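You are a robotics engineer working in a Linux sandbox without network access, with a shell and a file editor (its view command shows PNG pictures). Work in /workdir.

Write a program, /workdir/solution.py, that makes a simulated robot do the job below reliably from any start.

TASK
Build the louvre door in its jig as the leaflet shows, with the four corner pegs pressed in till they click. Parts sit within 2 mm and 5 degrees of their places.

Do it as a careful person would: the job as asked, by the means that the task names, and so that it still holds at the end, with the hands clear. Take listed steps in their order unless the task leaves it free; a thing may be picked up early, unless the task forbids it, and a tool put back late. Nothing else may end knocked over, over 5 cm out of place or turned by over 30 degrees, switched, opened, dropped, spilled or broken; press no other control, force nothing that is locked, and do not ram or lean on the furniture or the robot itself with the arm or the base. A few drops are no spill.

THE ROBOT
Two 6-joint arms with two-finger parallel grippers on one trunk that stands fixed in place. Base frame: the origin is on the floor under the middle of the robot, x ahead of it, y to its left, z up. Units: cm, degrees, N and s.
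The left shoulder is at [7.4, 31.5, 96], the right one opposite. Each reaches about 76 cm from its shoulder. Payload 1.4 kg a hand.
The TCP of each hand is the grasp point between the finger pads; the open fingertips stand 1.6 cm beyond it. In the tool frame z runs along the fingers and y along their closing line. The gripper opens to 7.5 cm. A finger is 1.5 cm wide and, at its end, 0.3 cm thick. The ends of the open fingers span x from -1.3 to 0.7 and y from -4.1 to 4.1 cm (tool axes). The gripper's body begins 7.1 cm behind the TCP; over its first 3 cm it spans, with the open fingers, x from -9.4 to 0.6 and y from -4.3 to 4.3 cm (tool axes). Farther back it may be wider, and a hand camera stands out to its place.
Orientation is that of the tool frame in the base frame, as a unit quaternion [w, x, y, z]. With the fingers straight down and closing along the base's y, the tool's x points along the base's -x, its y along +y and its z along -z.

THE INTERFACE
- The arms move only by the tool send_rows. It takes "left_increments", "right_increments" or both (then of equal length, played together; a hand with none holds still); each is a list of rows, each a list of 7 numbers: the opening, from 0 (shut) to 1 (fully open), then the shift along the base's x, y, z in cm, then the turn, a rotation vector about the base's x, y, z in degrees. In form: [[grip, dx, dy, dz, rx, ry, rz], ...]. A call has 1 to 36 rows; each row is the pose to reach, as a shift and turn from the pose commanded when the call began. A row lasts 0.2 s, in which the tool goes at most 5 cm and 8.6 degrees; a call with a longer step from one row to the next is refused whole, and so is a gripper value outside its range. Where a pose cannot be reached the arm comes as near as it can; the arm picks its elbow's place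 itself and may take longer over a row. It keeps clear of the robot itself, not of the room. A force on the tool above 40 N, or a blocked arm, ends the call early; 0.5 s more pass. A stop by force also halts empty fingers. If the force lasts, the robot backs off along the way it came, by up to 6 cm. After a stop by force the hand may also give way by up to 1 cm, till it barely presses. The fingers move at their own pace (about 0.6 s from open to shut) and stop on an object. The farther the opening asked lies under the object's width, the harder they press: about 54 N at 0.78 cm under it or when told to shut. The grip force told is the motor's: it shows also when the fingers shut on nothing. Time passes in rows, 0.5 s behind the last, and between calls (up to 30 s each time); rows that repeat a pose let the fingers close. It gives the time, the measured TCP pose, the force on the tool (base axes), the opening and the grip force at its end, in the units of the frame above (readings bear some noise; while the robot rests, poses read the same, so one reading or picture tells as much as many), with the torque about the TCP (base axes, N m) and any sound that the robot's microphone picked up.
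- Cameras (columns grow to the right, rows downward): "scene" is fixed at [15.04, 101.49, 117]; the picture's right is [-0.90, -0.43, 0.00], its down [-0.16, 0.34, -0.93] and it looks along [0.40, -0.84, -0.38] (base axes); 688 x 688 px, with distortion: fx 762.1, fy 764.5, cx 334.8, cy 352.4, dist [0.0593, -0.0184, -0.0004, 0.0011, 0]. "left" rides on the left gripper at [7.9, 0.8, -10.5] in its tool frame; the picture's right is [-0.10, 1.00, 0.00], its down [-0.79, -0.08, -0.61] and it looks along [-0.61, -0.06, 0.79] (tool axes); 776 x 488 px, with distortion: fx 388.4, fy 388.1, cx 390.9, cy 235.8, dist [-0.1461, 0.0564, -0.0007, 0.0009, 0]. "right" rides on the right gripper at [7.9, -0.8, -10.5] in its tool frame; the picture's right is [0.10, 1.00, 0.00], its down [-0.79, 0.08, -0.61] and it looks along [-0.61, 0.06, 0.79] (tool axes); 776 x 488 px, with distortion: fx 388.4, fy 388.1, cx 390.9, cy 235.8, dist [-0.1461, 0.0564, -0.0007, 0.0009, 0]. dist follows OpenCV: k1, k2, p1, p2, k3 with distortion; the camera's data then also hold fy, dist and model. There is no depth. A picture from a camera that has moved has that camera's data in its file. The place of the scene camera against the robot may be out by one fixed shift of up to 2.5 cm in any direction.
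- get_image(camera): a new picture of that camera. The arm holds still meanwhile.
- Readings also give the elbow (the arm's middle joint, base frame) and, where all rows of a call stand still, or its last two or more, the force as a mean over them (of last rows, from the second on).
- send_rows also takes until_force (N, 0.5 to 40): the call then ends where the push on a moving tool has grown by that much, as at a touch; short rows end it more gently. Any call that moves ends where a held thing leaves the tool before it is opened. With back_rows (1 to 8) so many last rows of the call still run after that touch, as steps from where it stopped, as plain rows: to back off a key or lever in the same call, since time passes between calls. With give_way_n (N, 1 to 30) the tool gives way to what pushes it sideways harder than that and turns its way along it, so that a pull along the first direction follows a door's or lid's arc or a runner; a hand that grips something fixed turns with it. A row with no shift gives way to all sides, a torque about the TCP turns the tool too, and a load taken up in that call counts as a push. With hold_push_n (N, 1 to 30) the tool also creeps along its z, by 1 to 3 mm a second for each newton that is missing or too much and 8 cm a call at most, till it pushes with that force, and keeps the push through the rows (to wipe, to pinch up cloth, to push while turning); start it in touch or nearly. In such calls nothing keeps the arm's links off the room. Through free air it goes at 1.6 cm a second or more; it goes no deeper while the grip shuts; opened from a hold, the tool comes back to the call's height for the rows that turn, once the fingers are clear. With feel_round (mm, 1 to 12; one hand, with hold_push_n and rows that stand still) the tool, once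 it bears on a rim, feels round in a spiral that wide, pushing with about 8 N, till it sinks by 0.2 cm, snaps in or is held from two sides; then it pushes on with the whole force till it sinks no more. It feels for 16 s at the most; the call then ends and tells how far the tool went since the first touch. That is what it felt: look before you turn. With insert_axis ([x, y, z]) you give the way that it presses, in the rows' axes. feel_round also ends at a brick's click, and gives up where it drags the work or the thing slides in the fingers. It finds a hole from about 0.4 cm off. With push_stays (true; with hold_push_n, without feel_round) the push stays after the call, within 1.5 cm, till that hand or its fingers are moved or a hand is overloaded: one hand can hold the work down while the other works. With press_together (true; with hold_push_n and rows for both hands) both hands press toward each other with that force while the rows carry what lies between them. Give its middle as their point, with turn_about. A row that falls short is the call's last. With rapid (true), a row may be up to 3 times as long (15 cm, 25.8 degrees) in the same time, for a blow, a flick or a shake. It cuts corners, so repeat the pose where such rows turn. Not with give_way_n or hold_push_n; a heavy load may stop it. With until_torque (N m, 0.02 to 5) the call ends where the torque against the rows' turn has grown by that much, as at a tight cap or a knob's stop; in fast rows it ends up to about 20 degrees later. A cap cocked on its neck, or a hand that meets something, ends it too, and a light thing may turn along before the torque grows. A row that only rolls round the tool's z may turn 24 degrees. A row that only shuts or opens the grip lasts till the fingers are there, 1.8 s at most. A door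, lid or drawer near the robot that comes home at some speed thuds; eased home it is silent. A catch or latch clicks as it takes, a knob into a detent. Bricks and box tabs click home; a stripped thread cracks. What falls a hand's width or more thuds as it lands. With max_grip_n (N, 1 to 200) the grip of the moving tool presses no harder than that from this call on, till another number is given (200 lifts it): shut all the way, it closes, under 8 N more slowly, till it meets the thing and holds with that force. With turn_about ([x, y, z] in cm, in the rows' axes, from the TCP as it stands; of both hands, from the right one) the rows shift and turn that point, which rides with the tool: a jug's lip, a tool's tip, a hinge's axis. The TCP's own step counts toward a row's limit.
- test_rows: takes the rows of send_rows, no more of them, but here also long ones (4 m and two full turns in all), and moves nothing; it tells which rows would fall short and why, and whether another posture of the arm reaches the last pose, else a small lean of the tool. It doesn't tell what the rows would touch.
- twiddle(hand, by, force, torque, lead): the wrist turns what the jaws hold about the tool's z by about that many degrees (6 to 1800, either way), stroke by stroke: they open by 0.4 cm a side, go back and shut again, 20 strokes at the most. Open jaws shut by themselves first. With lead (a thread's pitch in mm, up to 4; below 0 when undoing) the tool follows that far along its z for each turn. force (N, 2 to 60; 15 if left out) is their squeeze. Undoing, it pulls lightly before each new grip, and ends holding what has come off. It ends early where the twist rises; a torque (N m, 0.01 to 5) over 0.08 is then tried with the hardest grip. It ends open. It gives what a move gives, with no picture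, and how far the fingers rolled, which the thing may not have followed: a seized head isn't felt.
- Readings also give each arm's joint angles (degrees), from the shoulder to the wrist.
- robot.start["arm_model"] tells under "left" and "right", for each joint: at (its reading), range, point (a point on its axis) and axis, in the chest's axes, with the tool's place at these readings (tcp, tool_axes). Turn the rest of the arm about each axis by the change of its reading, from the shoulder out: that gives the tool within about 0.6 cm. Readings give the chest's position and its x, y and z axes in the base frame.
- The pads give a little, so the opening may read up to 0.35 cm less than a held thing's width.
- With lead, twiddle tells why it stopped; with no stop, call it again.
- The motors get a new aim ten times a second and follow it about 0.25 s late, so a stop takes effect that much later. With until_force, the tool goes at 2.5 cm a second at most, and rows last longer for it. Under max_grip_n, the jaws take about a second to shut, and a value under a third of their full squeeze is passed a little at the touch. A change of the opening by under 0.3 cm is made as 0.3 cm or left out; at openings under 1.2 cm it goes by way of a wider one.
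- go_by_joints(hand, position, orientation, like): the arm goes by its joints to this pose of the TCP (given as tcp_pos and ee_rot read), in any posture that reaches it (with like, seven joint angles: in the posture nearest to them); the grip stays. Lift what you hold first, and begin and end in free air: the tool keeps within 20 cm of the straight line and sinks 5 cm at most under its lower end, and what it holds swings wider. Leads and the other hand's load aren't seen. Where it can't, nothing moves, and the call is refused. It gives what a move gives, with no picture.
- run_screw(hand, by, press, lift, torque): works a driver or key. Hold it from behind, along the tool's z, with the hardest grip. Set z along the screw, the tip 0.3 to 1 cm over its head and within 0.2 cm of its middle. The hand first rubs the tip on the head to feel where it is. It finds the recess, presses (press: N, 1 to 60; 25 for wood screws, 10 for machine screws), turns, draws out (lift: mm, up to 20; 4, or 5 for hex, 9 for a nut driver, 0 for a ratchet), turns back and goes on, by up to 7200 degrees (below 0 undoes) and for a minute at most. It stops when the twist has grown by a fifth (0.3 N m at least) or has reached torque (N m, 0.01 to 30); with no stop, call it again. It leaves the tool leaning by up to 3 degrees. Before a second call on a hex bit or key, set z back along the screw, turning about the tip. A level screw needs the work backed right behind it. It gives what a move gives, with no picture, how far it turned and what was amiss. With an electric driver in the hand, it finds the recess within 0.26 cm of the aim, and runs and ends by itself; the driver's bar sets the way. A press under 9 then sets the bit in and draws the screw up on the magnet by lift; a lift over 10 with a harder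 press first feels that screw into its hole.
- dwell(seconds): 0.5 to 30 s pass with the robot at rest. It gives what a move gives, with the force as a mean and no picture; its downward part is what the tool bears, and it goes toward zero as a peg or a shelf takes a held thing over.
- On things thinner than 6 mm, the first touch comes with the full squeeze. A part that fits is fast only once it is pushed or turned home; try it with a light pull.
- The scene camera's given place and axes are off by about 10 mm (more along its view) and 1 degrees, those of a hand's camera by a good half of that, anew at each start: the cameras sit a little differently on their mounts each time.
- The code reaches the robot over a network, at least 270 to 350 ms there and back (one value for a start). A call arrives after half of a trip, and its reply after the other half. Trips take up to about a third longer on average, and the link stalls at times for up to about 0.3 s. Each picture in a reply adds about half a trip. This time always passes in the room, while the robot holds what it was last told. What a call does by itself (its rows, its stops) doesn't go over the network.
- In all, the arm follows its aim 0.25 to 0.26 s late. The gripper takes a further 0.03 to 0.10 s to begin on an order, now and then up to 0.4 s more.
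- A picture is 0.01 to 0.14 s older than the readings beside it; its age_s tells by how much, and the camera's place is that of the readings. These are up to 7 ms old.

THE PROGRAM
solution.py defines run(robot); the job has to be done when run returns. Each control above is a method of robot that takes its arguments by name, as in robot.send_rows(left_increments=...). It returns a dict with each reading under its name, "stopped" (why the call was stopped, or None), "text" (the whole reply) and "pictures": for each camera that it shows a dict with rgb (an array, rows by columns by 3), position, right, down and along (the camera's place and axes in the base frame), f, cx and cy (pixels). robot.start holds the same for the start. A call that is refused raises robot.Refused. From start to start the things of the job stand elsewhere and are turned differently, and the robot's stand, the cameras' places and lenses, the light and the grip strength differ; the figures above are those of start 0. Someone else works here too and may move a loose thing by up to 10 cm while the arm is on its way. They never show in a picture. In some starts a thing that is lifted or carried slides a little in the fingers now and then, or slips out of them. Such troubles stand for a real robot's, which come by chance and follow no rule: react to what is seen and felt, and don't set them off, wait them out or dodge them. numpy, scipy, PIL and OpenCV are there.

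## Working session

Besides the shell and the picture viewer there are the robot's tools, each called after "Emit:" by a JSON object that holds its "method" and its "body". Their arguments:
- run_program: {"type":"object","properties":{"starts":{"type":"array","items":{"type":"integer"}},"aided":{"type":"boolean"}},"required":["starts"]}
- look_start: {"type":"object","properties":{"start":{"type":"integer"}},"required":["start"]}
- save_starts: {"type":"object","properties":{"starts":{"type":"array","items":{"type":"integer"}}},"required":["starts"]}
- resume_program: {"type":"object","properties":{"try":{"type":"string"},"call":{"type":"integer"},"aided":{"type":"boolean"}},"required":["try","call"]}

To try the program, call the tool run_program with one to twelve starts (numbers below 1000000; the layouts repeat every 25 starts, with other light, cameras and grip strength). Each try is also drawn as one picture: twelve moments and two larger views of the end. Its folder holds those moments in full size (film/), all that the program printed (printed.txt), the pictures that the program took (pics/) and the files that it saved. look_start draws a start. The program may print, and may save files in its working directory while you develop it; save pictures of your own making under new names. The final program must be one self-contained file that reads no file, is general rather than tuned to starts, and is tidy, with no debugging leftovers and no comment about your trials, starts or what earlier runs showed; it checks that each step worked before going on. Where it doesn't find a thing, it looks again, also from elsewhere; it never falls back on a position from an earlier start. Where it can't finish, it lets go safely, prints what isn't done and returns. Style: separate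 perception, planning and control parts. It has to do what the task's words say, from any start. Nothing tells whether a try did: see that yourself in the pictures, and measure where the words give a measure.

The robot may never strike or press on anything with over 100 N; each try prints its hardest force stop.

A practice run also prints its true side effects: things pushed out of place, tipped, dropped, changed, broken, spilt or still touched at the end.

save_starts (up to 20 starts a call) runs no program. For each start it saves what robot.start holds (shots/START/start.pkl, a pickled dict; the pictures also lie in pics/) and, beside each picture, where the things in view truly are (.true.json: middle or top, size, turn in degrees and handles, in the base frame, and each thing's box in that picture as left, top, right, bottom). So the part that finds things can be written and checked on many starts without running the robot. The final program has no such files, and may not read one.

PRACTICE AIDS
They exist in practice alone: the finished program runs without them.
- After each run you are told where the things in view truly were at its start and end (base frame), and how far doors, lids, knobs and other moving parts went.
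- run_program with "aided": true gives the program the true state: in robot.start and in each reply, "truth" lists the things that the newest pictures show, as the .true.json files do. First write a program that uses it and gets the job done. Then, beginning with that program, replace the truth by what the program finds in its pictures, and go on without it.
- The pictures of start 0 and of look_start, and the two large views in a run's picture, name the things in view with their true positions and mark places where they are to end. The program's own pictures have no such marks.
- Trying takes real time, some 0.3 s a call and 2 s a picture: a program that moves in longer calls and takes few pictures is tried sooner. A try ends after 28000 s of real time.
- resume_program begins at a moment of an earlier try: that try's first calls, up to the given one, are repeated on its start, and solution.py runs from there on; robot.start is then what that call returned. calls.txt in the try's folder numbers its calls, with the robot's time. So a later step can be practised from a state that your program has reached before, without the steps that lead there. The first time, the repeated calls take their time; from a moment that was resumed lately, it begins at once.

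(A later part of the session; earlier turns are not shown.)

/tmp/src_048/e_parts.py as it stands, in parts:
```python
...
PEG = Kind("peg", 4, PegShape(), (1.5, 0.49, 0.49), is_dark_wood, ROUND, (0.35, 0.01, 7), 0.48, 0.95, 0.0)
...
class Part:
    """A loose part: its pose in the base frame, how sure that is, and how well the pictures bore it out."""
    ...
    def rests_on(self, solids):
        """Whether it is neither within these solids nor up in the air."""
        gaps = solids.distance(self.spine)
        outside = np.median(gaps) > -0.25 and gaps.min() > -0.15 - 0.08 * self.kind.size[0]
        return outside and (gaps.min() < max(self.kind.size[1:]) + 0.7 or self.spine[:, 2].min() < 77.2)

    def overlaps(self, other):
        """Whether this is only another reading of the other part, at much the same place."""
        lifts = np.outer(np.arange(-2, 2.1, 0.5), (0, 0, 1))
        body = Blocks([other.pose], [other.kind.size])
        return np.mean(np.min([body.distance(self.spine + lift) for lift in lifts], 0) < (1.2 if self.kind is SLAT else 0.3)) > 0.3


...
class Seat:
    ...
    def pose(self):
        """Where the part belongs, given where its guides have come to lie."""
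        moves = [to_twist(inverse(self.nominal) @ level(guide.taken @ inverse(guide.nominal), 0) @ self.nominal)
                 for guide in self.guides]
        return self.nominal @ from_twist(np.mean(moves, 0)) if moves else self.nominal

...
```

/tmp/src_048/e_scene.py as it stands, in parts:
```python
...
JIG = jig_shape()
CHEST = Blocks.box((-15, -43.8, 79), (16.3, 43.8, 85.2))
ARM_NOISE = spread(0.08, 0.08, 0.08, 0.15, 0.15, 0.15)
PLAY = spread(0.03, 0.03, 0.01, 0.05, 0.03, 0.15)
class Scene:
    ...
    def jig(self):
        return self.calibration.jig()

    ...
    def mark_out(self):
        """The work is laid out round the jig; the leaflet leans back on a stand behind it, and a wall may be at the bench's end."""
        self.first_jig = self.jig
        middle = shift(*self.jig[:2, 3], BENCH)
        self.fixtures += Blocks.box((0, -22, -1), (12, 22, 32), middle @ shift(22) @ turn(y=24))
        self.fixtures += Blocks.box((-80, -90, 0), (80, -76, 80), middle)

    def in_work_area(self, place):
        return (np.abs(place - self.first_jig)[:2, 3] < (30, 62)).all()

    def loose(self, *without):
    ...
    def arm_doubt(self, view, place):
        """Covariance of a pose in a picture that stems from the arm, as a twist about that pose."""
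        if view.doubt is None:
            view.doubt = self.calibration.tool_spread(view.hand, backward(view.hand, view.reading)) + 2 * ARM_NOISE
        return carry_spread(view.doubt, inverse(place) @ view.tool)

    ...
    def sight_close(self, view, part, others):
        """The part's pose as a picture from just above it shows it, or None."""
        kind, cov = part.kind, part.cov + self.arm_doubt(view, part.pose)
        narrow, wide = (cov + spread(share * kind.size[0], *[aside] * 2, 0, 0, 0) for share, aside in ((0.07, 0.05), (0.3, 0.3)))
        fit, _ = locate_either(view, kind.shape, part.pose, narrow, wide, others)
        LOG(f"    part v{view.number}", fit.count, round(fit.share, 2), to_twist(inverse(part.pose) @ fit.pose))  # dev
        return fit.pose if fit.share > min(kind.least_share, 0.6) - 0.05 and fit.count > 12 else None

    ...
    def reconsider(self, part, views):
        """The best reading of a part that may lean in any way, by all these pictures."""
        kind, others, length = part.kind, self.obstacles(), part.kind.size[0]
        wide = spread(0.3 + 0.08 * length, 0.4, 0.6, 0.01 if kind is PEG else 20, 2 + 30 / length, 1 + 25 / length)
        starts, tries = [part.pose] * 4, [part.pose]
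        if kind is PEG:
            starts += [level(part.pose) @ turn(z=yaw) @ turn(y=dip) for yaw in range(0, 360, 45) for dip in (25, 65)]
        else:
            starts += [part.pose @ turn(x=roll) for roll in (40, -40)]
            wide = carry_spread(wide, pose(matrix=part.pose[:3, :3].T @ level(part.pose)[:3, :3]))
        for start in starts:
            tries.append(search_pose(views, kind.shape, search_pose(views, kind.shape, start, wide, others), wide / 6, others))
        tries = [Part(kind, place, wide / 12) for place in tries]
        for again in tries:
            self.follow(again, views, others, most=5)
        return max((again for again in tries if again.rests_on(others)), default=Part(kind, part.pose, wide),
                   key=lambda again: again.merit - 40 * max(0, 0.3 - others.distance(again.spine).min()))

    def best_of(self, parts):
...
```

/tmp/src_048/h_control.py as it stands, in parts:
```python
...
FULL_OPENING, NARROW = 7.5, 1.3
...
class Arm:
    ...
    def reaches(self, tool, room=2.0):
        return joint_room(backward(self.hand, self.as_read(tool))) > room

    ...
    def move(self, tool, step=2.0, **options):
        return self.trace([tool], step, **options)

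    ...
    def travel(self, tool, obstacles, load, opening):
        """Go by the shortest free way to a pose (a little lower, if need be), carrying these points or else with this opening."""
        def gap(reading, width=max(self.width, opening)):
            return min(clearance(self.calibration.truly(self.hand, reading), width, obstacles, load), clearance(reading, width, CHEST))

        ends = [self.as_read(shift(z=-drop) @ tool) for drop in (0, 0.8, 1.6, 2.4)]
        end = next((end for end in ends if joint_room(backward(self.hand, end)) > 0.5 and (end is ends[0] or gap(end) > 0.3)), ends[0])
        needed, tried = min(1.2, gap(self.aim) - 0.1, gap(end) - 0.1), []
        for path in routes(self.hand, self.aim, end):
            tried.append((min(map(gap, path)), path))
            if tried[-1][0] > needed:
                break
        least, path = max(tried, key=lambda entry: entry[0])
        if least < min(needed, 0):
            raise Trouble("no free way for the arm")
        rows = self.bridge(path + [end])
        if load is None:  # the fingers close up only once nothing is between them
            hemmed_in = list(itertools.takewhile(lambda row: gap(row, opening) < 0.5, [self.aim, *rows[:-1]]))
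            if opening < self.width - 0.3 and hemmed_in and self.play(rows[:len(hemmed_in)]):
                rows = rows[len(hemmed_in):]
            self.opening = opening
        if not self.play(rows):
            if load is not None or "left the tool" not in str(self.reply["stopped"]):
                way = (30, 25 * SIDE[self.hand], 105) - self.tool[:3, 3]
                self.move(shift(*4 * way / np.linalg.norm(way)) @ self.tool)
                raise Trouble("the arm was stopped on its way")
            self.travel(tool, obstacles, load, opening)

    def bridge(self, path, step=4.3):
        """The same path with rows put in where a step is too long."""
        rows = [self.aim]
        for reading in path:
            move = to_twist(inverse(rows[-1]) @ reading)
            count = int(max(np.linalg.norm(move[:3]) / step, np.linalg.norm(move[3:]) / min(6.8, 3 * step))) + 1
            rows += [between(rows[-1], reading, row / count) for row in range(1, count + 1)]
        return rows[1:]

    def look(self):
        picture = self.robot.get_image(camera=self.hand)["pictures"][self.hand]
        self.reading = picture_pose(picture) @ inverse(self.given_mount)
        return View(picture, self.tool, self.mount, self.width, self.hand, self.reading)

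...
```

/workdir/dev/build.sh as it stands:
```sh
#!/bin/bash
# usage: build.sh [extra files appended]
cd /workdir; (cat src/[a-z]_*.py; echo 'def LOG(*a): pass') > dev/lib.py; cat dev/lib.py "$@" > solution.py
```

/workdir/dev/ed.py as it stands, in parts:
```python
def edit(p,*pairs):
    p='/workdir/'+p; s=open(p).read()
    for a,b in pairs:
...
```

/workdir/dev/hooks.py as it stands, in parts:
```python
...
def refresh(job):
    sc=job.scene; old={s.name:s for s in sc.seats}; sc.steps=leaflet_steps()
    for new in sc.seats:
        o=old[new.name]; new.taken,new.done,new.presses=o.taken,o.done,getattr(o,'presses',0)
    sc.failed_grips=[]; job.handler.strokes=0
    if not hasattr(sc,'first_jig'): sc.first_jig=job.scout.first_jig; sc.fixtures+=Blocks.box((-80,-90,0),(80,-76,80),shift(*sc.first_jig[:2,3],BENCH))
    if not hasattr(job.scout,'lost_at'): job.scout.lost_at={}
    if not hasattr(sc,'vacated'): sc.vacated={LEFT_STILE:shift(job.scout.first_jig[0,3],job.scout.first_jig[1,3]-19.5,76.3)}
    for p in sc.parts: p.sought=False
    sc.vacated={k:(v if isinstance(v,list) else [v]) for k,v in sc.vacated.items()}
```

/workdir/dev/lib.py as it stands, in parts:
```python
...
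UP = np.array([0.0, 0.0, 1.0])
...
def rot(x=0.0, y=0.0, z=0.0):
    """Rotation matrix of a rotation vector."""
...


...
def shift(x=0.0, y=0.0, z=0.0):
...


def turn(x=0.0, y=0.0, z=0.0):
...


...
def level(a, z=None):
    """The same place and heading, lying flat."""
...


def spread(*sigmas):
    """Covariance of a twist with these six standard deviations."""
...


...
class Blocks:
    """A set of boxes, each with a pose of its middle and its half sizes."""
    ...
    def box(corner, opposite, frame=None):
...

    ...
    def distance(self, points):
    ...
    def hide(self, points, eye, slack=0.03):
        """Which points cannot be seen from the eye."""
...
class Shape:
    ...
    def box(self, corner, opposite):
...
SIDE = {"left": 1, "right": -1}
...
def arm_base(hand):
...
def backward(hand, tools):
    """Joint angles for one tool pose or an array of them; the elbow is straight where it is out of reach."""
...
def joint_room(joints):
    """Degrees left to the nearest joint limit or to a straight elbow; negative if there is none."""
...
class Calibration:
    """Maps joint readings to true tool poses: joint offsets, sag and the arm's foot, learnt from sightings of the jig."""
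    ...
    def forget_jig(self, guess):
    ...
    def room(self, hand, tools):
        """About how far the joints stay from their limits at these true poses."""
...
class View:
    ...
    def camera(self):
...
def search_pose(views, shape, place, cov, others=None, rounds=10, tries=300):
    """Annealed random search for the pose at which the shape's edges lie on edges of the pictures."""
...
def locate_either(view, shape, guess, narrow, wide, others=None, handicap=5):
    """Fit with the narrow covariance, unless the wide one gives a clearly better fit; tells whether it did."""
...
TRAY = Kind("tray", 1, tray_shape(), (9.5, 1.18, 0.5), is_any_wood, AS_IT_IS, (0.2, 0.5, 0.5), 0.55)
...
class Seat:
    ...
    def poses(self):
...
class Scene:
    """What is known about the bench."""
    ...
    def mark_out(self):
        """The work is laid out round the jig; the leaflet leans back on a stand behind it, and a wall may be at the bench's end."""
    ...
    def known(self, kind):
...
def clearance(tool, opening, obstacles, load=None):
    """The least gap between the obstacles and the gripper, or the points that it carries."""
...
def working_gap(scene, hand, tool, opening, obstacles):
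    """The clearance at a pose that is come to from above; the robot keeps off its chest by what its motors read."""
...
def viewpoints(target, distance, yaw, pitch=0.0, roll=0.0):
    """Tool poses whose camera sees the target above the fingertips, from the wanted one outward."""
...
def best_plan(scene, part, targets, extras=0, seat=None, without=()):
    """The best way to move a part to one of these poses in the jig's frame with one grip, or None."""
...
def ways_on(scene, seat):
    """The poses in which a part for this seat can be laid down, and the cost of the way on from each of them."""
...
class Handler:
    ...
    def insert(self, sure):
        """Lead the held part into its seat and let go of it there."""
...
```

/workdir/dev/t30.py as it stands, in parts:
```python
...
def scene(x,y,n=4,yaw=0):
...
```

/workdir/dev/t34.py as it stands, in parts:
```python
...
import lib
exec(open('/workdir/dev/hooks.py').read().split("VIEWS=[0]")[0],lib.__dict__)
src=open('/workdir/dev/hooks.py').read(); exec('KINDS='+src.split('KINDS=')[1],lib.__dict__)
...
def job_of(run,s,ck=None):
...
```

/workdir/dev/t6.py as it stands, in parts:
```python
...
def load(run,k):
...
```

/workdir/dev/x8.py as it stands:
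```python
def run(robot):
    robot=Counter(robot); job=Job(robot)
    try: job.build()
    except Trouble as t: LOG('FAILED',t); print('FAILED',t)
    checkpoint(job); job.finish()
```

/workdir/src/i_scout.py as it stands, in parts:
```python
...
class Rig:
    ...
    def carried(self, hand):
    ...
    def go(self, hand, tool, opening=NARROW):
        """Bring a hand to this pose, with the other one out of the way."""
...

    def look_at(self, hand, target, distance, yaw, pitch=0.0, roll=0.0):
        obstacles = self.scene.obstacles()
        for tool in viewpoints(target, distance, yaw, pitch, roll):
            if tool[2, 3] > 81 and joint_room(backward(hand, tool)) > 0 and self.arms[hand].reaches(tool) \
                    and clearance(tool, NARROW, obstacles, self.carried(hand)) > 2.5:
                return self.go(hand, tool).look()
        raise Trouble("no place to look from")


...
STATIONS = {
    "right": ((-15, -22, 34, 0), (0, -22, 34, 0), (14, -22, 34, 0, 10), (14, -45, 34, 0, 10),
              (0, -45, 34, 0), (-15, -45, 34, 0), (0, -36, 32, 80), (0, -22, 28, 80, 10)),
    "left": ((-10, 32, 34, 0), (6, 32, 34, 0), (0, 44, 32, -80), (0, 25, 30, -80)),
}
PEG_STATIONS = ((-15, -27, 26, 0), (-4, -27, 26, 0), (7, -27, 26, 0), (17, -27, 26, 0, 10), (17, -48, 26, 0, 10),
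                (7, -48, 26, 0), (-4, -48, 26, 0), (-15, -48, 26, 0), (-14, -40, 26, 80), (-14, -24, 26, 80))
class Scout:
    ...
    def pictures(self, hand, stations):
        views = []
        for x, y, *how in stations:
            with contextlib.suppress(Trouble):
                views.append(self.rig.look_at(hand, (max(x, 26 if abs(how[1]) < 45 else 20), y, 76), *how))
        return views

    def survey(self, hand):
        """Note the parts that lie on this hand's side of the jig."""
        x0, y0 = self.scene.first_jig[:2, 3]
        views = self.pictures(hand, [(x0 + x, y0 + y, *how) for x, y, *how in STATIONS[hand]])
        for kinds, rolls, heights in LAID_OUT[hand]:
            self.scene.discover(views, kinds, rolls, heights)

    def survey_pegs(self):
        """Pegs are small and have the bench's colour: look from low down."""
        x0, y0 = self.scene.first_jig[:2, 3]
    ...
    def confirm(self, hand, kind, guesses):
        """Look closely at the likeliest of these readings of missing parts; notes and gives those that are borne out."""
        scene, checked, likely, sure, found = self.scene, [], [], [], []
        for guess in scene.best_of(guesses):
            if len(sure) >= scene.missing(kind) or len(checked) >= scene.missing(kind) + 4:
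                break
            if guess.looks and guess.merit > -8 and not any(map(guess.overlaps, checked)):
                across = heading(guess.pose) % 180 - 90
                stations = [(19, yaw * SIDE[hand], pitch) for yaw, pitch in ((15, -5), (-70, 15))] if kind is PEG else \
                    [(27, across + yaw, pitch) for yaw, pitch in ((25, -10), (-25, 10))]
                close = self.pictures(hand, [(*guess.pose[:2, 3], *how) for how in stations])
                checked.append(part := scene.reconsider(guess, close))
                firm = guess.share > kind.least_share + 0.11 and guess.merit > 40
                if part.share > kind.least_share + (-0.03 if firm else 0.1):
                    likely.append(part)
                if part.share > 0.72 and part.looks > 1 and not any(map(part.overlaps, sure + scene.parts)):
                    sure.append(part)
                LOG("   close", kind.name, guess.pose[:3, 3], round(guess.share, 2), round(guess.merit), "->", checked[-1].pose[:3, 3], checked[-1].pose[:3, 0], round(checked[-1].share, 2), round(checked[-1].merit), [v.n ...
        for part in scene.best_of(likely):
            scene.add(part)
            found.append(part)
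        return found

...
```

```bash
cd /workdir; cat dev/ed.py; cat > /tmp/e1.py <<'EOF'
import sys; sys.path.insert(0,'/workdir/dev')
from ed import *
edit('src/e_scene.py',
("""CHEST = Blocks.box((-15, -43.8, 79), (16.3, 43.8, 85.2))
""","""CHEST = sum((Blocks.box((-5.6, -2.3, -11), (5.6, 2.3, 5), pose(arm_base(hand), rot(z=angle)))
             for hand in HANDS for angle in range(0, 180, 45)), Blocks.box((-15, -43.8, 79), (16.3, 43.8, 85.2)))
"""),
("""        return (np.abs(place - self.first_jig)[:2, 3] < (30, 62)).all()
""","""        x, y = (place - self.first_jig)[:2, 3]
        return -30 < x < 22 and abs(y) < 62
"""),
("Blocks.box((0, -22, -1), (12, 22, 32), middle","Blocks.box((0, -29, -1), (12, 29, 32), middle"),
("""        narrow, wide = (cov + spread(share * kind.size[0], *[aside] * 2, 0, 0, 0) for share, aside in ((0.07, 0.05), (0.3, 0.3)))
        fit, _ = locate_either(view, kind.shape, part.pose, narrow, wide, others)
""","""        narrow, wide = spread(0.07 * length, 0.05, 0.05, 0, 0, 0), spread(0.3 * length, 0.4, 0.3, 0, 8 / length, 10 / length)
        fit, _ = locate_either(view, kind.shape, part.pose, cov + narrow, cov + wide, others)
"""),
("        kind, cov = part.kind, part.cov + self.arm_doubt(view, part.pose)\n","        kind, length, cov = part.kind, part.kind.size[0], part.cov + self.arm_doubt(view, part.pose)\n"),
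("""        tries = [Part(kind, place, wide / 12) for place in tries]
""","""        tries = [Part(kind, place, wide / 12) for place in tries]
        if kind is PEG:
            flat = spread(0.4, 0.4, 0.4, 0.01, 0.5, 18)
            tries += [Part(kind, search_pose(views, kind.shape, level(part.pose), flat, others), flat / 12) for _ in range(2)]
"""),
("""                   key=lambda again: again.merit - 40 * max(0, 0.3 - others.distance(again.spine).min()))
""","""                   key=lambda again: again.merit - 40 * again.unsteadiness(others))
"""))
edit('src/e_parts.py',
("""        outside = np.median(gaps) > -0.25 and""","""        outside = np.median(gaps) > (0.05 if self.kind is PEG else -0.25) and"""),
("""    def overlaps(self, other):
""","""    def unsteadiness(self, solids):
        \"\"\"How far it is from lying at rest: sunk into these solids, or leaning on nothing.\"\"\"
        gaps = solids.distance(self.spine)
        leaning = abs(gaps[:5].min() - gaps[4:].min()) if self.kind is PEG and abs(self.pose[2, 0]) < 0.9 else 0
        return max(0, 0.3 - gaps.min()) + max(0, leaning - 0.2)

    def overlaps(self, other):
"""))
edit('src/h_control.py',
("""                way = (30, 25 * SIDE[self.hand], 105) - self.tool[:3, 3]
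                self.move(shift(*4 * way / np.linalg.norm(way)) @ self.tool)
""","""                self.back_off()
"""),
("""    def bridge(self, path, step=4.3):
""","""    def back_off(self):
        \"\"\"Move a little toward where the arm has most room.\"\"\"
        out = (self.tool[:3, 3] - arm_base(self.hand)) * (1, 1, 0)
        out *= np.sign(32 - np.linalg.norm(out)) / np.linalg.norm(out)
        return any(self.move(shift(*way) @ self.tool) for way in (3 * out + 2.5 * UP, 4 * out, 3 * UP))

    def bridge(self, path, step=4.3):
"""))
edit('src/i_scout.py',
("""    def look_at(self, hand, target, distance, yaw, pitch=0.0, roll=0.0):
        obstacles = self.scene.obstacles()
        for tool in viewpoints(target, distance, yaw, pitch, roll):
            if tool[2, 3] > 81 and joint_room(backward(hand, tool)) > 0 and self.arms[hand].reaches(tool) \\
                    and clearance(tool, NARROW, obstacles, self.carried(hand)) > 2.5:
                return self.go(hand, tool).look()
""","""    def look_at(self, hand, target, distance, yaw, pitch=0.0, roll=0.0, unlike=()):
        \"\"\"A picture of the target from about this distance and side, and from elsewhere than these other pictures.\"\"\"
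        arm, obstacles = self.arms[hand], self.scene.obstacles()
        for tool in viewpoints(target, distance, yaw, pitch, roll):
            eye = (tool @ arm.mount)[:3, 3]
            if tool[2, 3] > 81 and joint_room(backward(hand, tool)) > 0 and arm.reaches(tool) \\
                    and all(np.linalg.norm(view.camera[:3, 3] - eye) > 4 for view in unlike) \\
                    and not CHEST.hide(np.array([target]), eye, slack=-1.5)[0] \\
                    and working_gap(self.scene, hand, tool, NARROW, obstacles) > 0 \\
                    and clearance(tool, NARROW, obstacles, self.carried(hand)) > 2.5:
                return self.go(hand, tool).look()
"""),
("""        for x, y, *how in stations:
            with contextlib.suppress(Trouble):
                views.append(self.rig.look_at(hand, (max(x, 26 if abs(how[1]) < 45 else 20), y, 76), *how))
        return views

    def survey(self, hand):
        \"\"\"Note the parts that lie on this hand's side of the jig.\"\"\"
        x0, y0 = self.scene.first_jig[:2, 3]
        views = self.pictures(hand, [(x0 + x, y0 + y, *how) for x, y, *how in STATIONS[hand]])
""","""        for x, y, *how in stations:
            with contextlib.suppress(Trouble):
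                views.append(self.rig.look_at(hand, (x, y, 76), *how, unlike=views))
        return views

    def overview(self, hand, stations):
        \"\"\"Pictures from these stations round the jig, kept off the robot's chest.\"\"\"
        x0, y0 = self.scene.first_jig[:2, 3]
        return self.pictures(hand, [(max(x0 + x, 26 if abs(how[1]) < 45 else 20), y0 + y, *how) for x, y, *how in stations])

    def survey(self, hand):
        \"\"\"Note the parts that lie on this hand's side of the jig.\"\"\"
        views = self.overview(hand, STATIONS[hand])
"""),
("""        x0, y0 = self.scene.first_jig[:2, 3]
        views = self.pictures("right", [(x0 + x, y0 + y, *how) for x, y, *how in PEG_STATIONS])
""","""        views = self.overview("right", PEG_STATIONS)
"""),
("""            if guess.looks and guess.merit > -8 and not any(map(guess.overlaps, checked)):
""","""            near = any(guess.overlaps(part) or np.linalg.norm((guess.pose - part.pose)[:2, 3]) < 1.5 * (kind is PEG) for part in checked)
            if guess.looks and guess.merit > -8 and not near:
"""))
EOF
python /tmp/e1.py; dev/build.sh dev/hooks.py dev/x8.py; cd dev; python - <<'EOF'
import pickle, numpy as np, lib
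r=pickle.load(open('/tmp/readings.pkl','rb')); print(type(r),len(r), r[0] if isinstance(r,list) else list(r)[:3])
EOF
```

```text
def edit(p,*pairs):
    p='/workdir/'+p; s=open(p).read()
    for a,b in pairs:
        assert s.count(a)==1,(p,a,s.count(a))
        s=s.replace(a,b)
    open(p,'w').write(s)
def block(p,start,end,new):
    """replace from the start marker up to (not including) the end marker"""
    p='/workdir/'+p; s=open(p).read(); assert s.count(start)==1,(start,s.count(start)); i=s.index(start); j=s.index(end,i+1) if end else len(s)
    open(p,'w').write(s[:i]+new+s[j:])
<class 'list'> 6031 ('041_start132/v000.pkl', 'left', array([[-9.24329308e-01, -3.43890306e-01,  1.65392826e-01,
         2.60864432e+01],
       [-3.39164361e-01,  9.39003379e-01,  5.69226654e-02,
         4.80236079e+01],
       [-1.74879576e-01, -3.48006420e-03, -9.84583680e-01,
         9.60185312e+01],
       [ 0.00000000e+00,  0.00000000e+00,  0.00000000e+00,
         1.00000000e+00]]), 1.33)
```

```bash
cd /workdir/dev; python - <<'EOF'
import pickle, numpy as np, lib
r=pickle.load(open('/tmp/readings.pkl','rb'))
cols=lib.Blocks(lib.CHEST.poses[1:],lib.CHEST.halves[1:])
g=np.array([lib.clearance(x[2],x[3],cols) for x in r])
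i=np.argsort(g)[:25]
for k in i: print(r[k][0],r[k][1],r[k][2][:3,3].round(1),round(g[k],2))
print((g<2.5).sum(),(g<1.2).sum(),(g<0.8).sum())
EOF
```

```text
048_start208/v176.pkl right [ 22.9 -26.8  87.1] 0.0
042_start157/v151.pkl right [ 22.5 -26.1  87.2] 0.13
042_start157/v159.pkl right [ 22.8 -25.9  87. ] 0.43
047_start183/v089.pkl right [ 19.  -27.   81.9] 0.51
042_start157/v155.pkl right [ 22.8 -25.6  87.1] 0.53
042_start158/v111.pkl left [23.2 23.9 85.7] 1.1
047_start183/v121.pkl left [23.3 23.7 86.4] 1.12
048_start208/v121.pkl right [ 22.6 -29.4  87.3] 1.21
047_start183/v120.pkl left [23.5 23.9 86.4] 1.24
042_start158/v110.pkl left [23.4 24.1 85.9] 1.25
045_start167/v113.pkl left [24.  23.6 85.6] 1.3
047_start192/v120.pkl left [24.1 23.6 86.2] 1.4
045_start167/v112.pkl left [24.2 23.6 85.9] 1.5
047_start192/v121.pkl left [24.3 23.8 86.3] 1.52
048_start208/v175.pkl right [ 18.5 -29.9  91. ] 1.67
048_start208/v120.pkl right [ 18.6 -32.3  91.2] 1.8
041_start137/v108.pkl right [ 21.4 -24.3  81. ] 1.81
048_start208/v116.pkl left [24.1 25.  85.7] 1.91
048_start208/v117.pkl left [24.2 25.  85.5] 1.98
047_start183/v341.pkl left [22.6 30.8 93. ] 2.05
042_start158/v090.pkl right [ 19.5 -26.7  81.4] 2.4
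045_start166/v109.pkl left [24.8 23.6 85.9] 2.48
045_start167/v008.pkl left [20.6 17.  93. ] 2.53
045_start166/v108.pkl left [24.8 23.5 85.8] 2.57
047_start183/v070.pkl right [ 24.2 -33.8  89.8] 2.59
22 7 5
```

```bash
cd /workdir; python - <<'EOF'
import sys; sys.path.insert(0,'/workdir/dev')
from ed import *
edit('dev/hooks.py',("    for p in sc.parts: p.sought=False\n","""    for p in sc.parts: p.sought=False
    f=Scene(Calibration()); f.calibration.forget_jig(sc.first_jig); f.mark_out(); sc.fixtures=f.fixtures
"""))
EOF
dev/build.sh dev/hooks.py dev/x8.py; ls runs/048_start208/ck* runs/048_start197/ck*; grep -n "found peg\|close peg\|==\|CHECK" runs/048_start208/log.txt | sed -n 1,60p | cut -c1-200
```

```text
runs/048_start197/ck108.pkl
runs/048_start197/ck160.pkl
runs/048_start197/ck188.pkl
runs/048_start197/ck236.pkl
runs/048_start197/ck53.pkl
runs/048_start197/ck80.pkl
runs/048_start208/ck103.pkl
runs/048_start208/ck132.pkl
runs/048_start208/ck178.pkl
runs/048_start208/ck209.pkl
runs/048_start208/ck355.pkl
runs/048_start208/ck407.pkl
runs/048_start208/ck465.pkl
runs/048_start208/ck53.pkl
runs/048_start208/ck653.pkl
29:[53] CHECKPOINT
43:[78] == left stile left cost 0.3 to seat [32.15 -5.24 76.18] roll 0 held [-2.47 -0.    1.15] [-1.   -0.   -0.09]
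62:[103] CHECKPOINT
63:[103] == right stile right cost 0.4 to seat [ 32.19 -11.6   76.23] roll 0 held [-2.5  0.   1.3] [-1. -0.  0.]
87:[132] CHECKPOINT
88:[132] == far rail right cost 1.9 to rest [ 32.2  -24.69  76.16] roll 0 held [-4.5  0.   1.3] [-1. -0.  0.]
97:[151] == far rail left cost 0.4 to seat [35.04 10.61 78.26] roll 0 held [-4.46  0.    0.97] [-1.    0.   -0.09]
117:[178] CHECKPOINT
118:[178] == near rail right cost 0.9 to seat [ 32.18 -18.28  76.13] roll 0 held [-4.5   0.    1.75] [-1.    0.    0.09]
143:[209] CHECKPOINT
144:[233]    close peg [ 48.63 -22.69  75.37] 0.77 102 -> [ 48.52 -22.48  75.87] [0.99 0.14 0.01] 0.92 65 [63, 64]
145:[237]    close peg [ 37.46 -35.49  74.68] 0.77 100 -> [ 37.77 -35.77  74.77] [0.24 0.93 0.27] 0.76 43 [65, 66]
146:[241]    close peg [ 25.23 -35.76  74.46] 0.75 80 -> [ 25.25 -35.81  74.72] [0.39 0.92 0.03] 0.73 47 [67, 68]
147:[245]    close peg [ 36.91 -34.86  75.27] 0.62 53 -> [ 37.78 -35.63  74.8 ] [0.25 0.97 0.06] 0.72 38 [69, 70]
148:[249]    close peg [ 36.89 -34.82  75.3 ] 0.6 48 -> [ 37.78 -35.59  74.77] [0.25 0.97 0.06] 0.72 39 [71, 72]
149:[253]    close peg [ 18.41 -27.29  75.46] 0.77 36 -> [ 18.65 -27.73  75.67] [ 0.77  0.52 -0.37] 0.75 22 [73, 74]
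150:[257]    close peg [53.2   3.32 74.81] 0.44 0 -> [52.66  3.41 74.67] [-0.08 -0.91 -0.4 ] -0.01 -19 [75, 76]
151:[261]    close peg [ 17.64 -32.13  74.94] 0.39 -5 -> [ 17.62 -32.76  74.34] [ 0.98  0.09 -0.17] 0.47 2 [77, 78]
152:[261]   found peg [ 48.52 -22.48  75.87] yaw 8 tilt 1 share 0.92
153:[261]   found peg [ 25.25 -35.81  74.72] yaw 67 tilt 2 share 0.73
154:[261]   found peg [ 37.77 -35.77  74.77] yaw 76 tilt 16 share 0.76
155:[261]   found peg [ 18.65 -27.73  75.67] yaw 34 tilt 23 share 0.75
156:[261] == far left peg right cost 9.6 to rest [ 37.77 -35.77  74.77] roll 0 held [-0.08 -0.    1.31] [ 0.97 -0.   -0.26]
164:[285]   found peg [30.4  14.71 77.35] yaw -94 tilt 0 share 0.95
165:[285] == far left peg left cost 3.6 to seat [30.4  14.71 77.35] roll 0 held [-0.34  0.    1.89] [-0.71  0.    0.71]
216:[355] CHECKPOINT
217:[355] == far right peg right cost 9.6 to rest [ 48.52 -22.48  75.87] roll 0 held [-0.08 -0.    1.31] [-0.97 -0.    0.26]
225:[372]   found peg [30.58 14.81 77.35] yaw 86 tilt 0 share 0.89
226:[372] == far right peg left cost 3.6 to seat [30.58 14.81 77.35] roll 0 held [-0.34 -0.    1.89] [ 0.71 -0.   -0.71]
256:[407] CHECKPOINT
257:[407] == near left peg right cost 10.8 to rest [ 25.25 -35.81  74.72] roll 0 held [-0.08 -0.    1.31] [ 0.97 -0.   -0.26]
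265:[427]   found peg [30.6  14.92 77.36] yaw -93 tilt 0 share 0.80
266:[427] == near left peg left cost 3.4 to seat [30.6  14.92 77.36] roll 0 held [-0.34  0.    1.89] [-0.71 -0.    0.71]
297:[465] CHECKPOINT
298:[465] == near right peg right cost 10.8 to rest [ 18.65 -27.73  75.67] roll 0 held [-0.    0.    1.56] [-0.97  0.   -0.26]
302:[478]    close peg [ 18.39 -27.22  75.51] 0.91 67 -> [ 18.54 -27.52  75.65] [ 0.81  0.43 -0.39] 0.7 18 [122, 123]
303:[482]    close peg [56.1  -8.04 78.59] 0.72 33 -> [56.25 -8.03 79.16] [-0.06  0.99  0.1 ] 0.62 24 [124, 125]
304:[486]    close peg [48.69  0.45 78.38] 0.54 13 -> [48.46  1.07 78.78] [ 0.95 -0.04 -0.3 ] 0.47 4 [126, 127]
305:[490]    close peg [ 17.25 -33.49  74.02] 0.53 5 -> [ 17.7  -32.84  74.73] [ 0.94  0.18 -0.28] 0.47 2 [128, 129]
306:[495]    close peg [ 54.71 -11.27  78.31] 0.46 1 -> [ 55.38 -10.16  77.6 ] [-0.54 -0.16 -0.82] 0.37 -11 [130, 131]
307:[495]   found peg [56.25 -8.03 79.16] yaw 93 tilt 6 share 0.62
308:[495] == near right peg right cost 16.0 to seat [56.25 -8.03 79.16] roll 0 held [-0.28  0.    1.95] [-0.71 -0.    0.71]
314:[514]    close peg [57.18 -9.05 75.42] 0.62 29 -> [57.25 -9.1  75.54] [ 0.46  0.63 -0.62] 0.33 -17 [136, 137]
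315:[518]    close peg [ 54.78 -11.22  73.89] 0.66 22 -> [ 54.83 -11.25  73.85] [0.02 1.   0.01] 0.48 3 [138, 139]
316:[532]    close peg [57.86 -8.52 77.4 ] 0.62 66 -> [58.04 -9.1  77.61] [-0.48  0.02 -0.88] 0.6 23 [145, 146]
317:[536]    close peg [47.31  1.12 77.88] 0.55 25 -> [47.49  1.27 77.62] [ 1.   -0.03 -0.01] 0.6 22 [147, 148]
318:[540]    close peg [ 54.86 -11.22  74.11] 0.64 23 -> [ 54.91 -11.35  74.05] [-0.    1.    0.05] 0.43 -1 [149, 150]
319:[544]    close peg [62.24 -9.67 75.25] 0.46 3 -> [61.96 -8.66 76.48] [-0.8   0.51 -0.3 ] 0.02 -50 [151, 152]
320:[544]   found peg [58.04 -9.1  77.61] yaw 178 tilt 72 share 0.60
321:[544] == near right peg right cost 15.9 to seat [58.04 -9.1  77.61] roll 0 held [-0.55  0.    2.39] [-0.49 -0.48  0.73]
327:[565]    close peg [49.94  0.78 77.08] 0.7 29 -> [49.94  0.86 77.07] [ 1.   -0.06 -0.01] 0.91 28 [157, 158]
328:[565]   found peg [49.94  0.86 77.57] yaw -4 tilt 0 share 0.91
329:[565] == near right peg right cost 21.6 to rest [49.94  0.86 77.57] roll 12 held [ 0.76 -0.05  1.34] [-0.88  0.41  0.24]
335:[588]    close peg [ 19.97 -24.39  76.98] 0.83 41 -> [ 18.66 -25.2   77.27] [ 0.65 -0.44 -0.62] 0.8 35 [163, 164]
336:[594]    close peg [ 21.01 -22.83  77.87] 0.73 31 -> [ 19.94 -23.92  78.47] [-0.11 -0.3  -0.95] 0.28 -12 [165, 166]
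337:[598]    close peg [51.04  4.87 77.81] 0.75 26 -> [51.07  5.3  77.86] [0.   0.99 0.13] 0.65 19 [167, 168]
338:[602]    close peg [ 17.82 -27.79  75.11] 0.75 24 -> [ 18.01 -27.58  75.07] [-0.98 -0.19  0.05] 0.72 19 [169, 170]
339:[606]    close peg [ 40.15 -31.55  75.05] 0.95 24 -> [ 40.15 -31.55  75.05] [ 1.   -0.04 -0.04] -5.48 -10 [171, 172]
340:[606]   found peg [ 18.66 -25.2   77.27] yaw -34 tilt 45 share 0.80
341:[606] == near right peg right cost 11.5 to rest [ 18.66 -25.2   77.27] roll 0 held [-0.11 -0.    1.54] [-1.    0.   -0.09]
```

```bash
cd /workdir; grep -n "found peg\|close peg\|==\|CHECK\|TROUB\|NOTE" runs/048_start197/log.txt | sed -n 1,60p | cut -c1-200
```

```text
29:[53] CHECKPOINT
30:[53] == left stile left cost 0.9 to seat [ 35.24 -12.27  76.21] roll 0 held [-2.5   0.    1.84] [-0.98 -0.    0.17]
49:[80] CHECKPOINT
50:[80] == right stile right cost 0.3 to seat [ 35.28 -18.67  76.21] roll 0 held [-2.47  0.    1.15] [-1.   -0.   -0.09]
74:[108] CHECKPOINT
75:[108] == far rail right cost 1.8 to rest [ 35.23 -31.69  76.2 ] roll 0 held [-4.46  0.    0.97] [-1.    0.   -0.09]
84:[131] == far rail left cost 0.4 to seat [35.6   5.29 78.28] roll 0 held [-4.46 -0.    0.97] [-1.   -0.   -0.09]
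104:[160] CHECKPOINT
105:[160] == near rail right cost 0.4 to seat [ 35.21 -25.29  76.17] roll 0 held [-4.5 -0.   1.3] [-1.  0.  0.]
130:[188] CHECKPOINT
131:[212]    close peg [ 21.86 -29.2   75.54] 0.85 88 -> [ 21.87 -29.24  75.72] [ 0.31 -0.95 -0.03] 0.88 61 [61, 62]
132:[216]    close peg [ 46.46 -37.93  75.19] 0.65 55 -> [ 46.35 -37.94  75.46] [-0.85 -0.52 -0.05] 0.78 47 [63, 64]
133:[220]    close peg [ 24.69 -37.7   75.08] 0.76 50 -> [ 24.6  -37.73  75.38] [-0.35 -0.94 -0.05] 0.85 57 [65, 66]
134:[224]    close peg [ 20.48 -41.82  74.93] 0.76 31 -> [ 20.58 -42.31  74.99] [ 0.89  0.46 -0.08] 0.75 32 [67, 68]
135:[224]   found peg [ 21.87 -29.24  75.72] yaw -72 tilt 2 share 0.88
136:[224]   found peg [ 24.6  -37.73  75.38] yaw -110 tilt 3 share 0.85
137:[224]   found peg [ 46.35 -37.94  75.46] yaw -149 tilt 3 share 0.78
138:[224]   found peg [ 20.58 -42.31  74.99] yaw 27 tilt 5 share 0.75
139:[224] == far left peg right cost 8.6 to rest [ 21.87 -29.24  75.72] roll 0 held [0.03 0.   1.23] [-1.    0.   -0.09]
140:[225]    NOTE 225 right hand out of reach, approached as far as the arm can row 9 (row 9: the arm would meet the robot's body; short by 0.5 cm and 4.0 degrees) [20.25, -35.82, 82.17] [-0.003, 0.07
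141:[226]    NOTE 226 right hand out of reach, approached as far as the arm can row 1 (row 1: the arm would meet the robot's body; short by 1.2 cm and 0.0 degrees) [20.16, -35.68, 82.19] [-0.005, 0.07
142:[226] TROUBLE the arm was stopped on its way
143:[226] == far left peg right cost 8.6 to rest [ 21.87 -29.24  75.72] roll 0 held [0.03 0.   1.23] [-1.    0.   -0.09]
144:[227]    NOTE 227 right hand out of reach, approached as far as the arm can row 1 (row 1: the arm would meet the robot's body; short by 0.8 cm and 6.0 degrees) [20.2, -35.66, 82.21] [-0.004, 0.073
145:[228]    NOTE 228 right hand out of reach, approached as far as the arm can row 1 (row 1: the arm would meet the robot's body; short by 1.6 cm and 0.0 degrees) [20.2, -35.66, 82.22] [-0.004, 0.073
146:[228] TROUBLE the arm was stopped on its way
147:[228] == far left peg right cost 8.6 to rest [ 21.87 -29.24  75.72] roll 0 held [0.03 0.   1.23] [-1.    0.   -0.09]
148:[229]    NOTE 229 right hand out of reach, approached as far as the arm can row 1 (row 1: the arm would meet the robot's body; short by 0.8 cm and 6.0 degrees) [20.24, -35.66, 82.24] [-0.004, 0.07
149:[230]    NOTE 230 right hand out of reach, approached as far as the arm can row 1 (row 1: the arm would meet the robot's body; short by 1.5 cm and 0.0 degrees) [20.24, -35.66, 82.24] [-0.004, 0.07
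150:[230] TROUBLE the arm was stopped on its way
151:[230] == far left peg right cost 8.6 to rest [ 21.87 -29.24  75.72] roll 0 held [0.03 0.   1.23] [-1.    0.   -0.09]
152:[231]    NOTE 231 right hand out of reach, approached as far as the arm can row 1 (row 1: the arm would meet the robot's body; short by 0.8 cm and 6.0 degrees) [20.25, -35.66, 82.25] [-0.003, 0.07
153:[232]    NOTE 232 right hand out of reach, approached as far as the arm can row 1 (row 1: the arm would meet the robot's body; short by 1.5 cm and 0.0 degrees) [20.26, -35.66, 82.25] [-0.003, 0.07
154:[232] TROUBLE the arm was stopped on its way
155:[232] == far left peg right cost 8.6 to rest [ 21.87 -29.24  75.72] roll 0 held [0.03 0.   1.23] [-1.    0.   -0.09]
156:[233]    NOTE 233 right hand out of reach, approached as far as the arm can row 1 (row 1: the arm would meet the robot's body; short by 0.8 cm and 6.0 degrees) [20.27, -35.66, 82.26] [-0.003, 0.07
157:[234]    NOTE 234 right hand out of reach, approached as far as the arm can row 1 (row 1: the arm would meet the robot's body; short by 1.5 cm and 0.0 degrees) [20.27, -35.66, 82.26] [-0.003, 0.07
158:[234] TROUBLE the arm was stopped on its way
159:[234] == far left peg right cost 8.6 to rest [ 21.87 -29.24  75.72] roll 0 held [0.03 0.   1.23] [-1.    0.   -0.09]
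160:[235]    NOTE 235 right hand out of reach, approached as far as the arm can row 1 (row 1: the arm would meet the robot's body; short by 0.8 cm and 6.0 degrees) [20.27, -35.65, 82.27] [-0.003, 0.07
161:[236]    NOTE 236 right hand out of reach, approached as far as the arm can row 1 (row 1: the arm would meet the robot's body; short by 1.5 cm and 0.0 degrees) [20.27, -35.65, 82.27] [-0.003, 0.07
162:[236] TROUBLE the arm was stopped on its way
164:[236] CHECKPOINT
```

```bash
cd /workdir/dev; cat > t70.py <<'EOF'
from t34 import *
lib.LOG=lambda *a:None
import time
j=job_of(48,208,209); lib.refresh(j); sc=j.scene
seat=sc.steps[2][0]
targets,onward=ways_on(sc,seat)
for x in (15,17,18.5,20,22):
  row=[]
  for y in (-22,-27,-32,-37,-43):
    cs=[]
    for yaw in (0,45,90,135):
        z=75.39 if abs(y+16)<14 and x>15.8 else 74.49
        p=Part(PEG,shift(x,y,z)@turn(z=yaw),None); sc.parts.append(p)
        plan=best_plan(sc,p,targets,onward,None,())
        sc.parts.remove(p); cs.append('--' if plan is None else f'{plan.cost:2.0f}')
    row.append(' '.join(cs))
  print(x,' | '.join(row),flush=True)
print([ (p.kind.name,p.pose[:3,3]) for p in sc.known(TRAY)])
EOF
time python t70.py
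```

```text
15 -- -- -- -- | -- -- -- -- | -- -- -- -- | -- -- -- -- | -- -- -- --
17 -- -- -- -- | -- -- -- -- | -- -- -- -- | 15 -- -- -- | 15 -- -- --
18.5 12 13 12 13 | 12 13 12 13 | -- -- -- -- | 14 14 13 15 | 14 14 13 14
20 12 12 12 12 | 12 12 12 12 | -- 28 -- 18 | 14 13 13 13 | 14 13 13 13
22 12 12 12 12 | 12 12 12 12 | -- 22 14 18 | 14 13 13 13 | 13 13 13 13
[('tray', array([ 32.22, -29.89,  75.27]))]
real	2m41.601s
user	2m40.170s
sys	0m0.886s
```

Emit:
{"method": "run_program", "body": {"starts": [222,233,217,224,231], "aided": true}}

```text
start 222: the program ran to its end; ended at 1507 s after 806 calls; force stops 0; side effects: none; picture: runs/049_start222/film.png
truly, at the start (base frame, cm): louvre jig middle [37.5, 9.0, 75.8], turned -90.0 degrees; left slotted stile middle [35.9, -12.0, 76.3], turned -90.0 degrees; lapped rail middle [35.9, -25.0, 76.3], turned 0.0 degrees; cover strip middle [35.9, 52.4, 76.0], turned -86.0 degrees; right slotted stile middle [35.9, -18.4, 76.3], turned -90.0 degrees; lapped rail middle [35.9, -31.4, 76.3], turned 0.0 degrees; cover strip middle [36.3, 46.7, 76.0], turned -86.0 degrees; louvre slat middle [23.2, 33.8, 76.4], turned -86.0 degrees; louvre slat middle [26.3, 34.0, 76.4], turned -86.0 degrees; louvre slat middle [29.4, 34.2, 76.4], turned -86.0 degrees; louvre slat middle [32.4, 34.5, 76.4], turned -86.0 degrees; louvre slat middle [35.5, 34.7, 76.4], turned -86.0 degrees; louvre slat middle [38.6, 34.9, 76.4], turned -86.0 degrees; louvre slat middle [41.7, 35.1, 76.4], turned -86.0 degrees; louvre slat middle [44.8, 35.3, 76.4], turned -86.0 degrees; louvre slat middle [47.9, 35.5, 76.4], turned -86.0 degrees
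truly, at the end (base frame, cm): louvre jig middle [40.7, 8.8, 75.8], turned -90.0 degrees; left slotted stile middle [40.7, 18.5, 78.0], turned -90.0 degrees; lapped rail middle [28.0, 8.8, 78.0], turned 90.0 degrees; cover strip middle [40.8, -0.9, 79.4], turned -90.0 degrees; right slotted stile middle [40.8, -0.9, 78.0], turned -90.0 degrees; lapped rail middle [53.4, 8.9, 78.0], turned -90.0 degrees; cover strip middle [40.7, 18.5, 79.4], turned -90.0 degrees; louvre slat middle [31.7, 8.8, 78.2], turned 90.0 degrees; louvre slat middle [49.7, 8.9, 78.2], turned 90.0 degrees; louvre slat middle [47.7, 8.9, 78.2], turned 90.0 degrees; louvre slat middle [45.7, 8.9, 78.2], turned 90.0 degrees; louvre slat middle [43.7, 8.9, 78.2], turned 90.0 degrees; louvre slat middle [41.7, 8.9, 78.2], turned 90.0 degrees; louvre slat middle [39.7, 8.8, 78.2], turned 90.0 degrees; louvre slat middle [37.7, 8.8, 78.2], turned 90.0 degrees; louvre slat middle [35.7, 8.8, 78.2], turned 90.0 degrees

start 233: the program ran to its end; ended at 1713 s after 901 calls; force stops 0; side effects: none; picture: runs/049_start233/film.png
truly, at the start (base frame, cm): louvre jig middle [32.5, 14.0, 75.8], turned -90.0 degrees; left slotted stile middle [32.2, -4.8, 76.3], turned -90.0 degrees; lapped rail middle [32.3, -17.8, 76.3], turned 0.0 degrees; cover strip middle [21.7, 61.1, 74.9], turned -81.0 degrees; right slotted stile middle [32.2, -11.2, 76.3], turned -90.0 degrees; lapped rail middle [32.3, -24.2, 76.3], turned 0.0 degrees; cover strip middle [31.1, 53.0, 76.0], turned -82.0 degrees; louvre slat middle [18.8, 39.3, 76.4], turned -82.0 degrees; louvre slat middle [21.9, 39.8, 76.4], turned -82.0 degrees; louvre slat middle [25.0, 40.2, 76.4], turned -82.0 degrees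; louvre slat middle [28.1, 40.6, 76.4], turned -82.0 degrees; louvre slat middle [31.1, 41.0, 76.4], turned -82.0 degrees; louvre slat middle [34.2, 41.4, 76.4], turned -82.0 degrees; louvre slat middle [37.3, 41.8, 76.4], turned -82.0 degrees; louvre slat middle [40.3, 42.2, 76.4], turned -82.0 degrees; louvre slat middle [43.4, 42.6, 76.4], turned -82.0 degrees
truly, at the end (base frame, cm): louvre jig middle [39.7, 14.2, 75.8], turned -94.0 degrees; left slotted stile middle [40.3, 23.9, 78.0], turned -94.0 degrees; lapped rail middle [27.0, 15.0, 78.0], turned 86.0 degrees; cover strip middle [39.0, 4.4, 79.4], turned 86.0 degrees; right slotted stile middle [39.1, 4.4, 78.0], turned -94.0 degrees; lapped rail middle [52.3, 13.4, 78.0], turned -94.0 degrees; cover strip middle [40.3, 23.9, 79.4], turned -94.0 degrees; louvre slat middle [34.7, 14.4, 78.2], turned 86.0 degrees; louvre slat middle [36.7, 14.4, 78.2], turned -94.0 degrees; louvre slat middle [30.7, 14.8, 78.2], turned 86.0 degrees; louvre slat middle [48.6, 13.5, 78.2], turned 86.0 degrees; louvre slat middle [46.6, 13.6, 78.2], turned 86.0 degrees; louvre slat middle [44.6, 13.8, 78.2], turned 86.0 degrees; louvre slat middle [42.6, 13.9, 78.2], turned 86.0 degrees; louvre slat middle [40.6, 14.0, 78.2], turned 86.0 degrees; louvre slat middle [38.6, 14.1, 78.2], turned 86.0 degrees

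start 217: the program ran to its end; ended at 1815 s after 932 calls; force stops 0; side effects: none; picture: runs/049_start217/film.png
truly, at the start (base frame, cm): louvre jig middle [32.5, 14.0, 75.8], turned -90.0 degrees; left slotted stile middle [32.4, -6.2, 76.3], turned -88.0 degrees; lapped rail middle [32.8, -19.1, 76.3], turned 2.0 degrees; cover strip middle [32.3, 59.9, 76.0], turned -95.0 degrees; right slotted stile middle [32.6, -12.5, 76.3], turned -88.0 degrees; lapped rail middle [33.0, -25.5, 76.3], turned 2.0 degrees; cover strip middle [31.8, 54.2, 76.0], turned -95.0 degrees; louvre slat middle [16.8, 43.5, 76.4], turned -95.0 degrees; louvre slat middle [19.9, 43.3, 76.4], turned -95.0 degrees; louvre slat middle [23.0, 43.0, 76.4], turned -95.0 degrees; louvre slat middle [26.1, 42.7, 76.4], turned -95.0 degrees; louvre slat middle [29.2, 42.4, 76.4], turned -95.0 degrees; louvre slat middle [32.3, 42.2, 76.4], turned -95.0 degrees; louvre slat middle [35.4, 41.9, 76.4], turned -95.0 degrees; louvre slat middle [38.4, 41.6, 76.4], turned -95.0 degrees; louvre slat middle [41.5, 41.3, 76.4], turned -95.0 degrees
truly, at the end (base frame, cm): louvre jig middle [41.1, 14.0, 75.8], turned -93.0 degrees; left slotted stile middle [41.7, 23.7, 78.0], turned -93.0 degrees; lapped rail middle [28.4, 14.8, 78.0], turned -93.0 degrees; cover strip middle [40.5, 4.4, 79.4], turned -93.0 degrees; right slotted stile middle [40.5, 4.4, 78.0], turned -93.0 degrees; lapped rail middle [53.8, 13.3, 78.0], turned -93.0 degrees; cover strip middle [41.6, 23.7, 79.4], turned -93.0 degrees; louvre slat middle [34.1, 14.5, 78.2], turned 87.0 degrees; louvre slat middle [36.1, 14.4, 78.2], turned 87.0 degrees; louvre slat middle [38.1, 14.3, 78.2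], turned 87.0 degrees; louvre slat middle [32.1, 14.6, 78.2], turned 87.0 degrees; louvre slat middle [50.0, 13.5, 78.2], turned 87.0 degrees; louvre slat middle [48.1, 13.6, 78.2], turned 87.0 degrees; louvre slat middle [46.1, 13.8, 78.2], turned 87.0 degrees; louvre slat middle [44.1, 13.9, 78.2], turned 87.0 degrees; louvre slat middle [42.1, 14.0, 78.2], turned 87.0 degrees

start 224: the program ran to its end; ended at 1797 s after 976 calls; force stops 0; side effects: none; picture: runs/049_start224/film.png
truly, at the start (base frame, cm): louvre jig middle [32.5, 4.0, 75.8], turned -90.0 degrees; left slotted stile middle [32.5, -15.5, 76.3], turned -90.0 degrees; lapped rail middle [32.5, -28.5, 76.3], turned 0.0 degrees; cover strip middle [30.6, 48.9, 75.8], turned -74.0 degrees; right slotted stile middle [32.5, -21.9, 76.3], turned -90.0 degrees; lapped rail middle [19.9, -46.7, 76.0], turned -98.0 degrees; cover strip middle [33.1, 41.6, 76.0], turned -90.0 degrees; louvre slat middle [19.1, 29.8, 76.4], turned -90.0 degrees; louvre slat middle [22.2, 29.8, 76.4], turned -90.0 degrees; louvre slat middle [25.3, 29.7, 76.4], turned -90.0 degrees; louvre slat middle [28.4, 29.7, 76.4], turned -90.0 degrees; louvre slat middle [31.5, 29.7, 76.4], turned -90.0 degrees; louvre slat middle [34.6, 29.7, 76.4], turned -90.0 degrees; louvre slat middle [37.7, 29.7, 76.4], turned -90.0 degrees; louvre slat middle [40.8, 29.6, 76.4], turned -90.0 degrees; louvre slat middle [43.9, 29.6, 76.4], turned -90.0 degrees
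truly, at the end (base frame, cm): louvre jig middle [40.7, 3.6, 75.8], turned -93.0 degrees; left slotted stile middle [41.3, 13.3, 78.0], turned -93.0 degrees; lapped rail middle [53.4, 3.0, 78.0], turned -93.0 degrees; cover strip middle [40.2, -6.0, 79.4], turned -93.0 degrees; right slotted stile middle [40.2, -6.0, 78.0], turned -93.0 degrees; lapped rail middle [28.0, 4.4, 78.0], turned -93.0 degrees; cover strip middle [41.3, 13.3, 79.4], turned -93.0 degrees; louvre slat middle [33.7, 4.1, 78.2], turned 87.0 degrees; louvre slat middle [35.7, 3.9, 78.2], turned -93.0 degrees; louvre slat middle [31.7, 4.2, 78.2], turned 87.0 degrees; louvre slat middle [49.7, 3.2, 78.2], turned -93.0 degrees; louvre slat middle [47.7, 3.3, 78.2], turned 87.0 degrees; louvre slat middle [45.7, 3.4, 78.2], turned 87.0 degrees; louvre slat middle [43.7, 3.5, 78.2], turned 87.0 degrees; louvre slat middle [41.7, 3.6, 78.2], turned 87.0 degrees; louvre slat middle [39.7, 3.7, 78.2], turned 87.0 degrees

start 231: the program ran to its end; ended at 1537 s after 859 calls; force stops 0; side effects: none; picture: runs/049_start231/film.png
truly, at the start (base frame, cm): louvre jig middle [37.5, 4.0, 75.8], turned -90.0 degrees; left slotted stile middle [37.5, -15.5, 76.3], turned -90.0 degrees; lapped rail middle [37.5, -28.5, 76.3], turned 0.0 degrees; cover strip middle [35.7, 47.9, 76.0], turned -84.0 degrees; right slotted stile middle [37.5, -21.9, 76.3], turned -90.0 degrees; lapped rail middle [37.5, -34.9, 76.3], turned 0.0 degrees; cover strip middle [36.4, 42.1, 76.0], turned -84.0 degrees; louvre slat middle [23.9, 28.8, 76.4], turned -84.0 degrees; louvre slat middle [26.9, 29.1, 76.4], turned -84.0 degrees; louvre slat middle [30.0, 29.4, 76.4], turned -84.0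 degrees; louvre slat middle [33.1, 29.8, 76.4], turned -84.0 degrees; louvre slat middle [36.2, 30.1, 76.4], turned -84.0 degrees; louvre slat middle [39.3, 30.5, 76.4], turned -84.0 degrees; louvre slat middle [42.3, 30.8, 76.4], turned -84.0 degrees; louvre slat middle [45.4, 31.2, 76.4], turned -84.0 degrees; louvre slat middle [48.5, 31.5, 76.4], turned -84.0 degrees
truly, at the end (base frame, cm): louvre jig middle [41.1, 3.9, 75.8], turned -90.0 degrees; left slotted stile middle [41.1, 13.6, 78.0], turned -90.0 degrees; lapped rail middle [53.8, 3.9, 78.0], turned 90.0 degrees; cover strip middle [41.1, -5.8, 79.4], turned -90.0 degrees; right slotted stile middle [41.1, -5.8, 78.0], turned -90.0 degrees; lapped rail middle [28.4, 3.9, 78.0], turned 90.0 degrees; cover strip middle [41.1, 13.6, 79.4], turned -90.0 degrees; louvre slat middle [32.1, 3.9, 78.2], turned -90.0 degrees; louvre slat middle [50.1, 4.0, 78.2], turned -90.0 degrees; louvre slat middle [48.1, 4.0, 78.2], turned -90.0 degrees; louvre slat middle [46.1, 4.0, 78.2], turned -90.0 degrees; louvre slat middle [44.1, 4.0, 78.2], turned -90.0 degrees; louvre slat middle [42.1, 3.9, 78.2], turned -90.0 degrees; louvre slat middle [40.1, 3.9, 78.2], turned -90.0 degrees; louvre slat middle [38.1, 3.9, 78.2], turned -90.0 degrees; louvre slat middle [36.1, 4.0, 78.2], turned -90.0 degrees
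```

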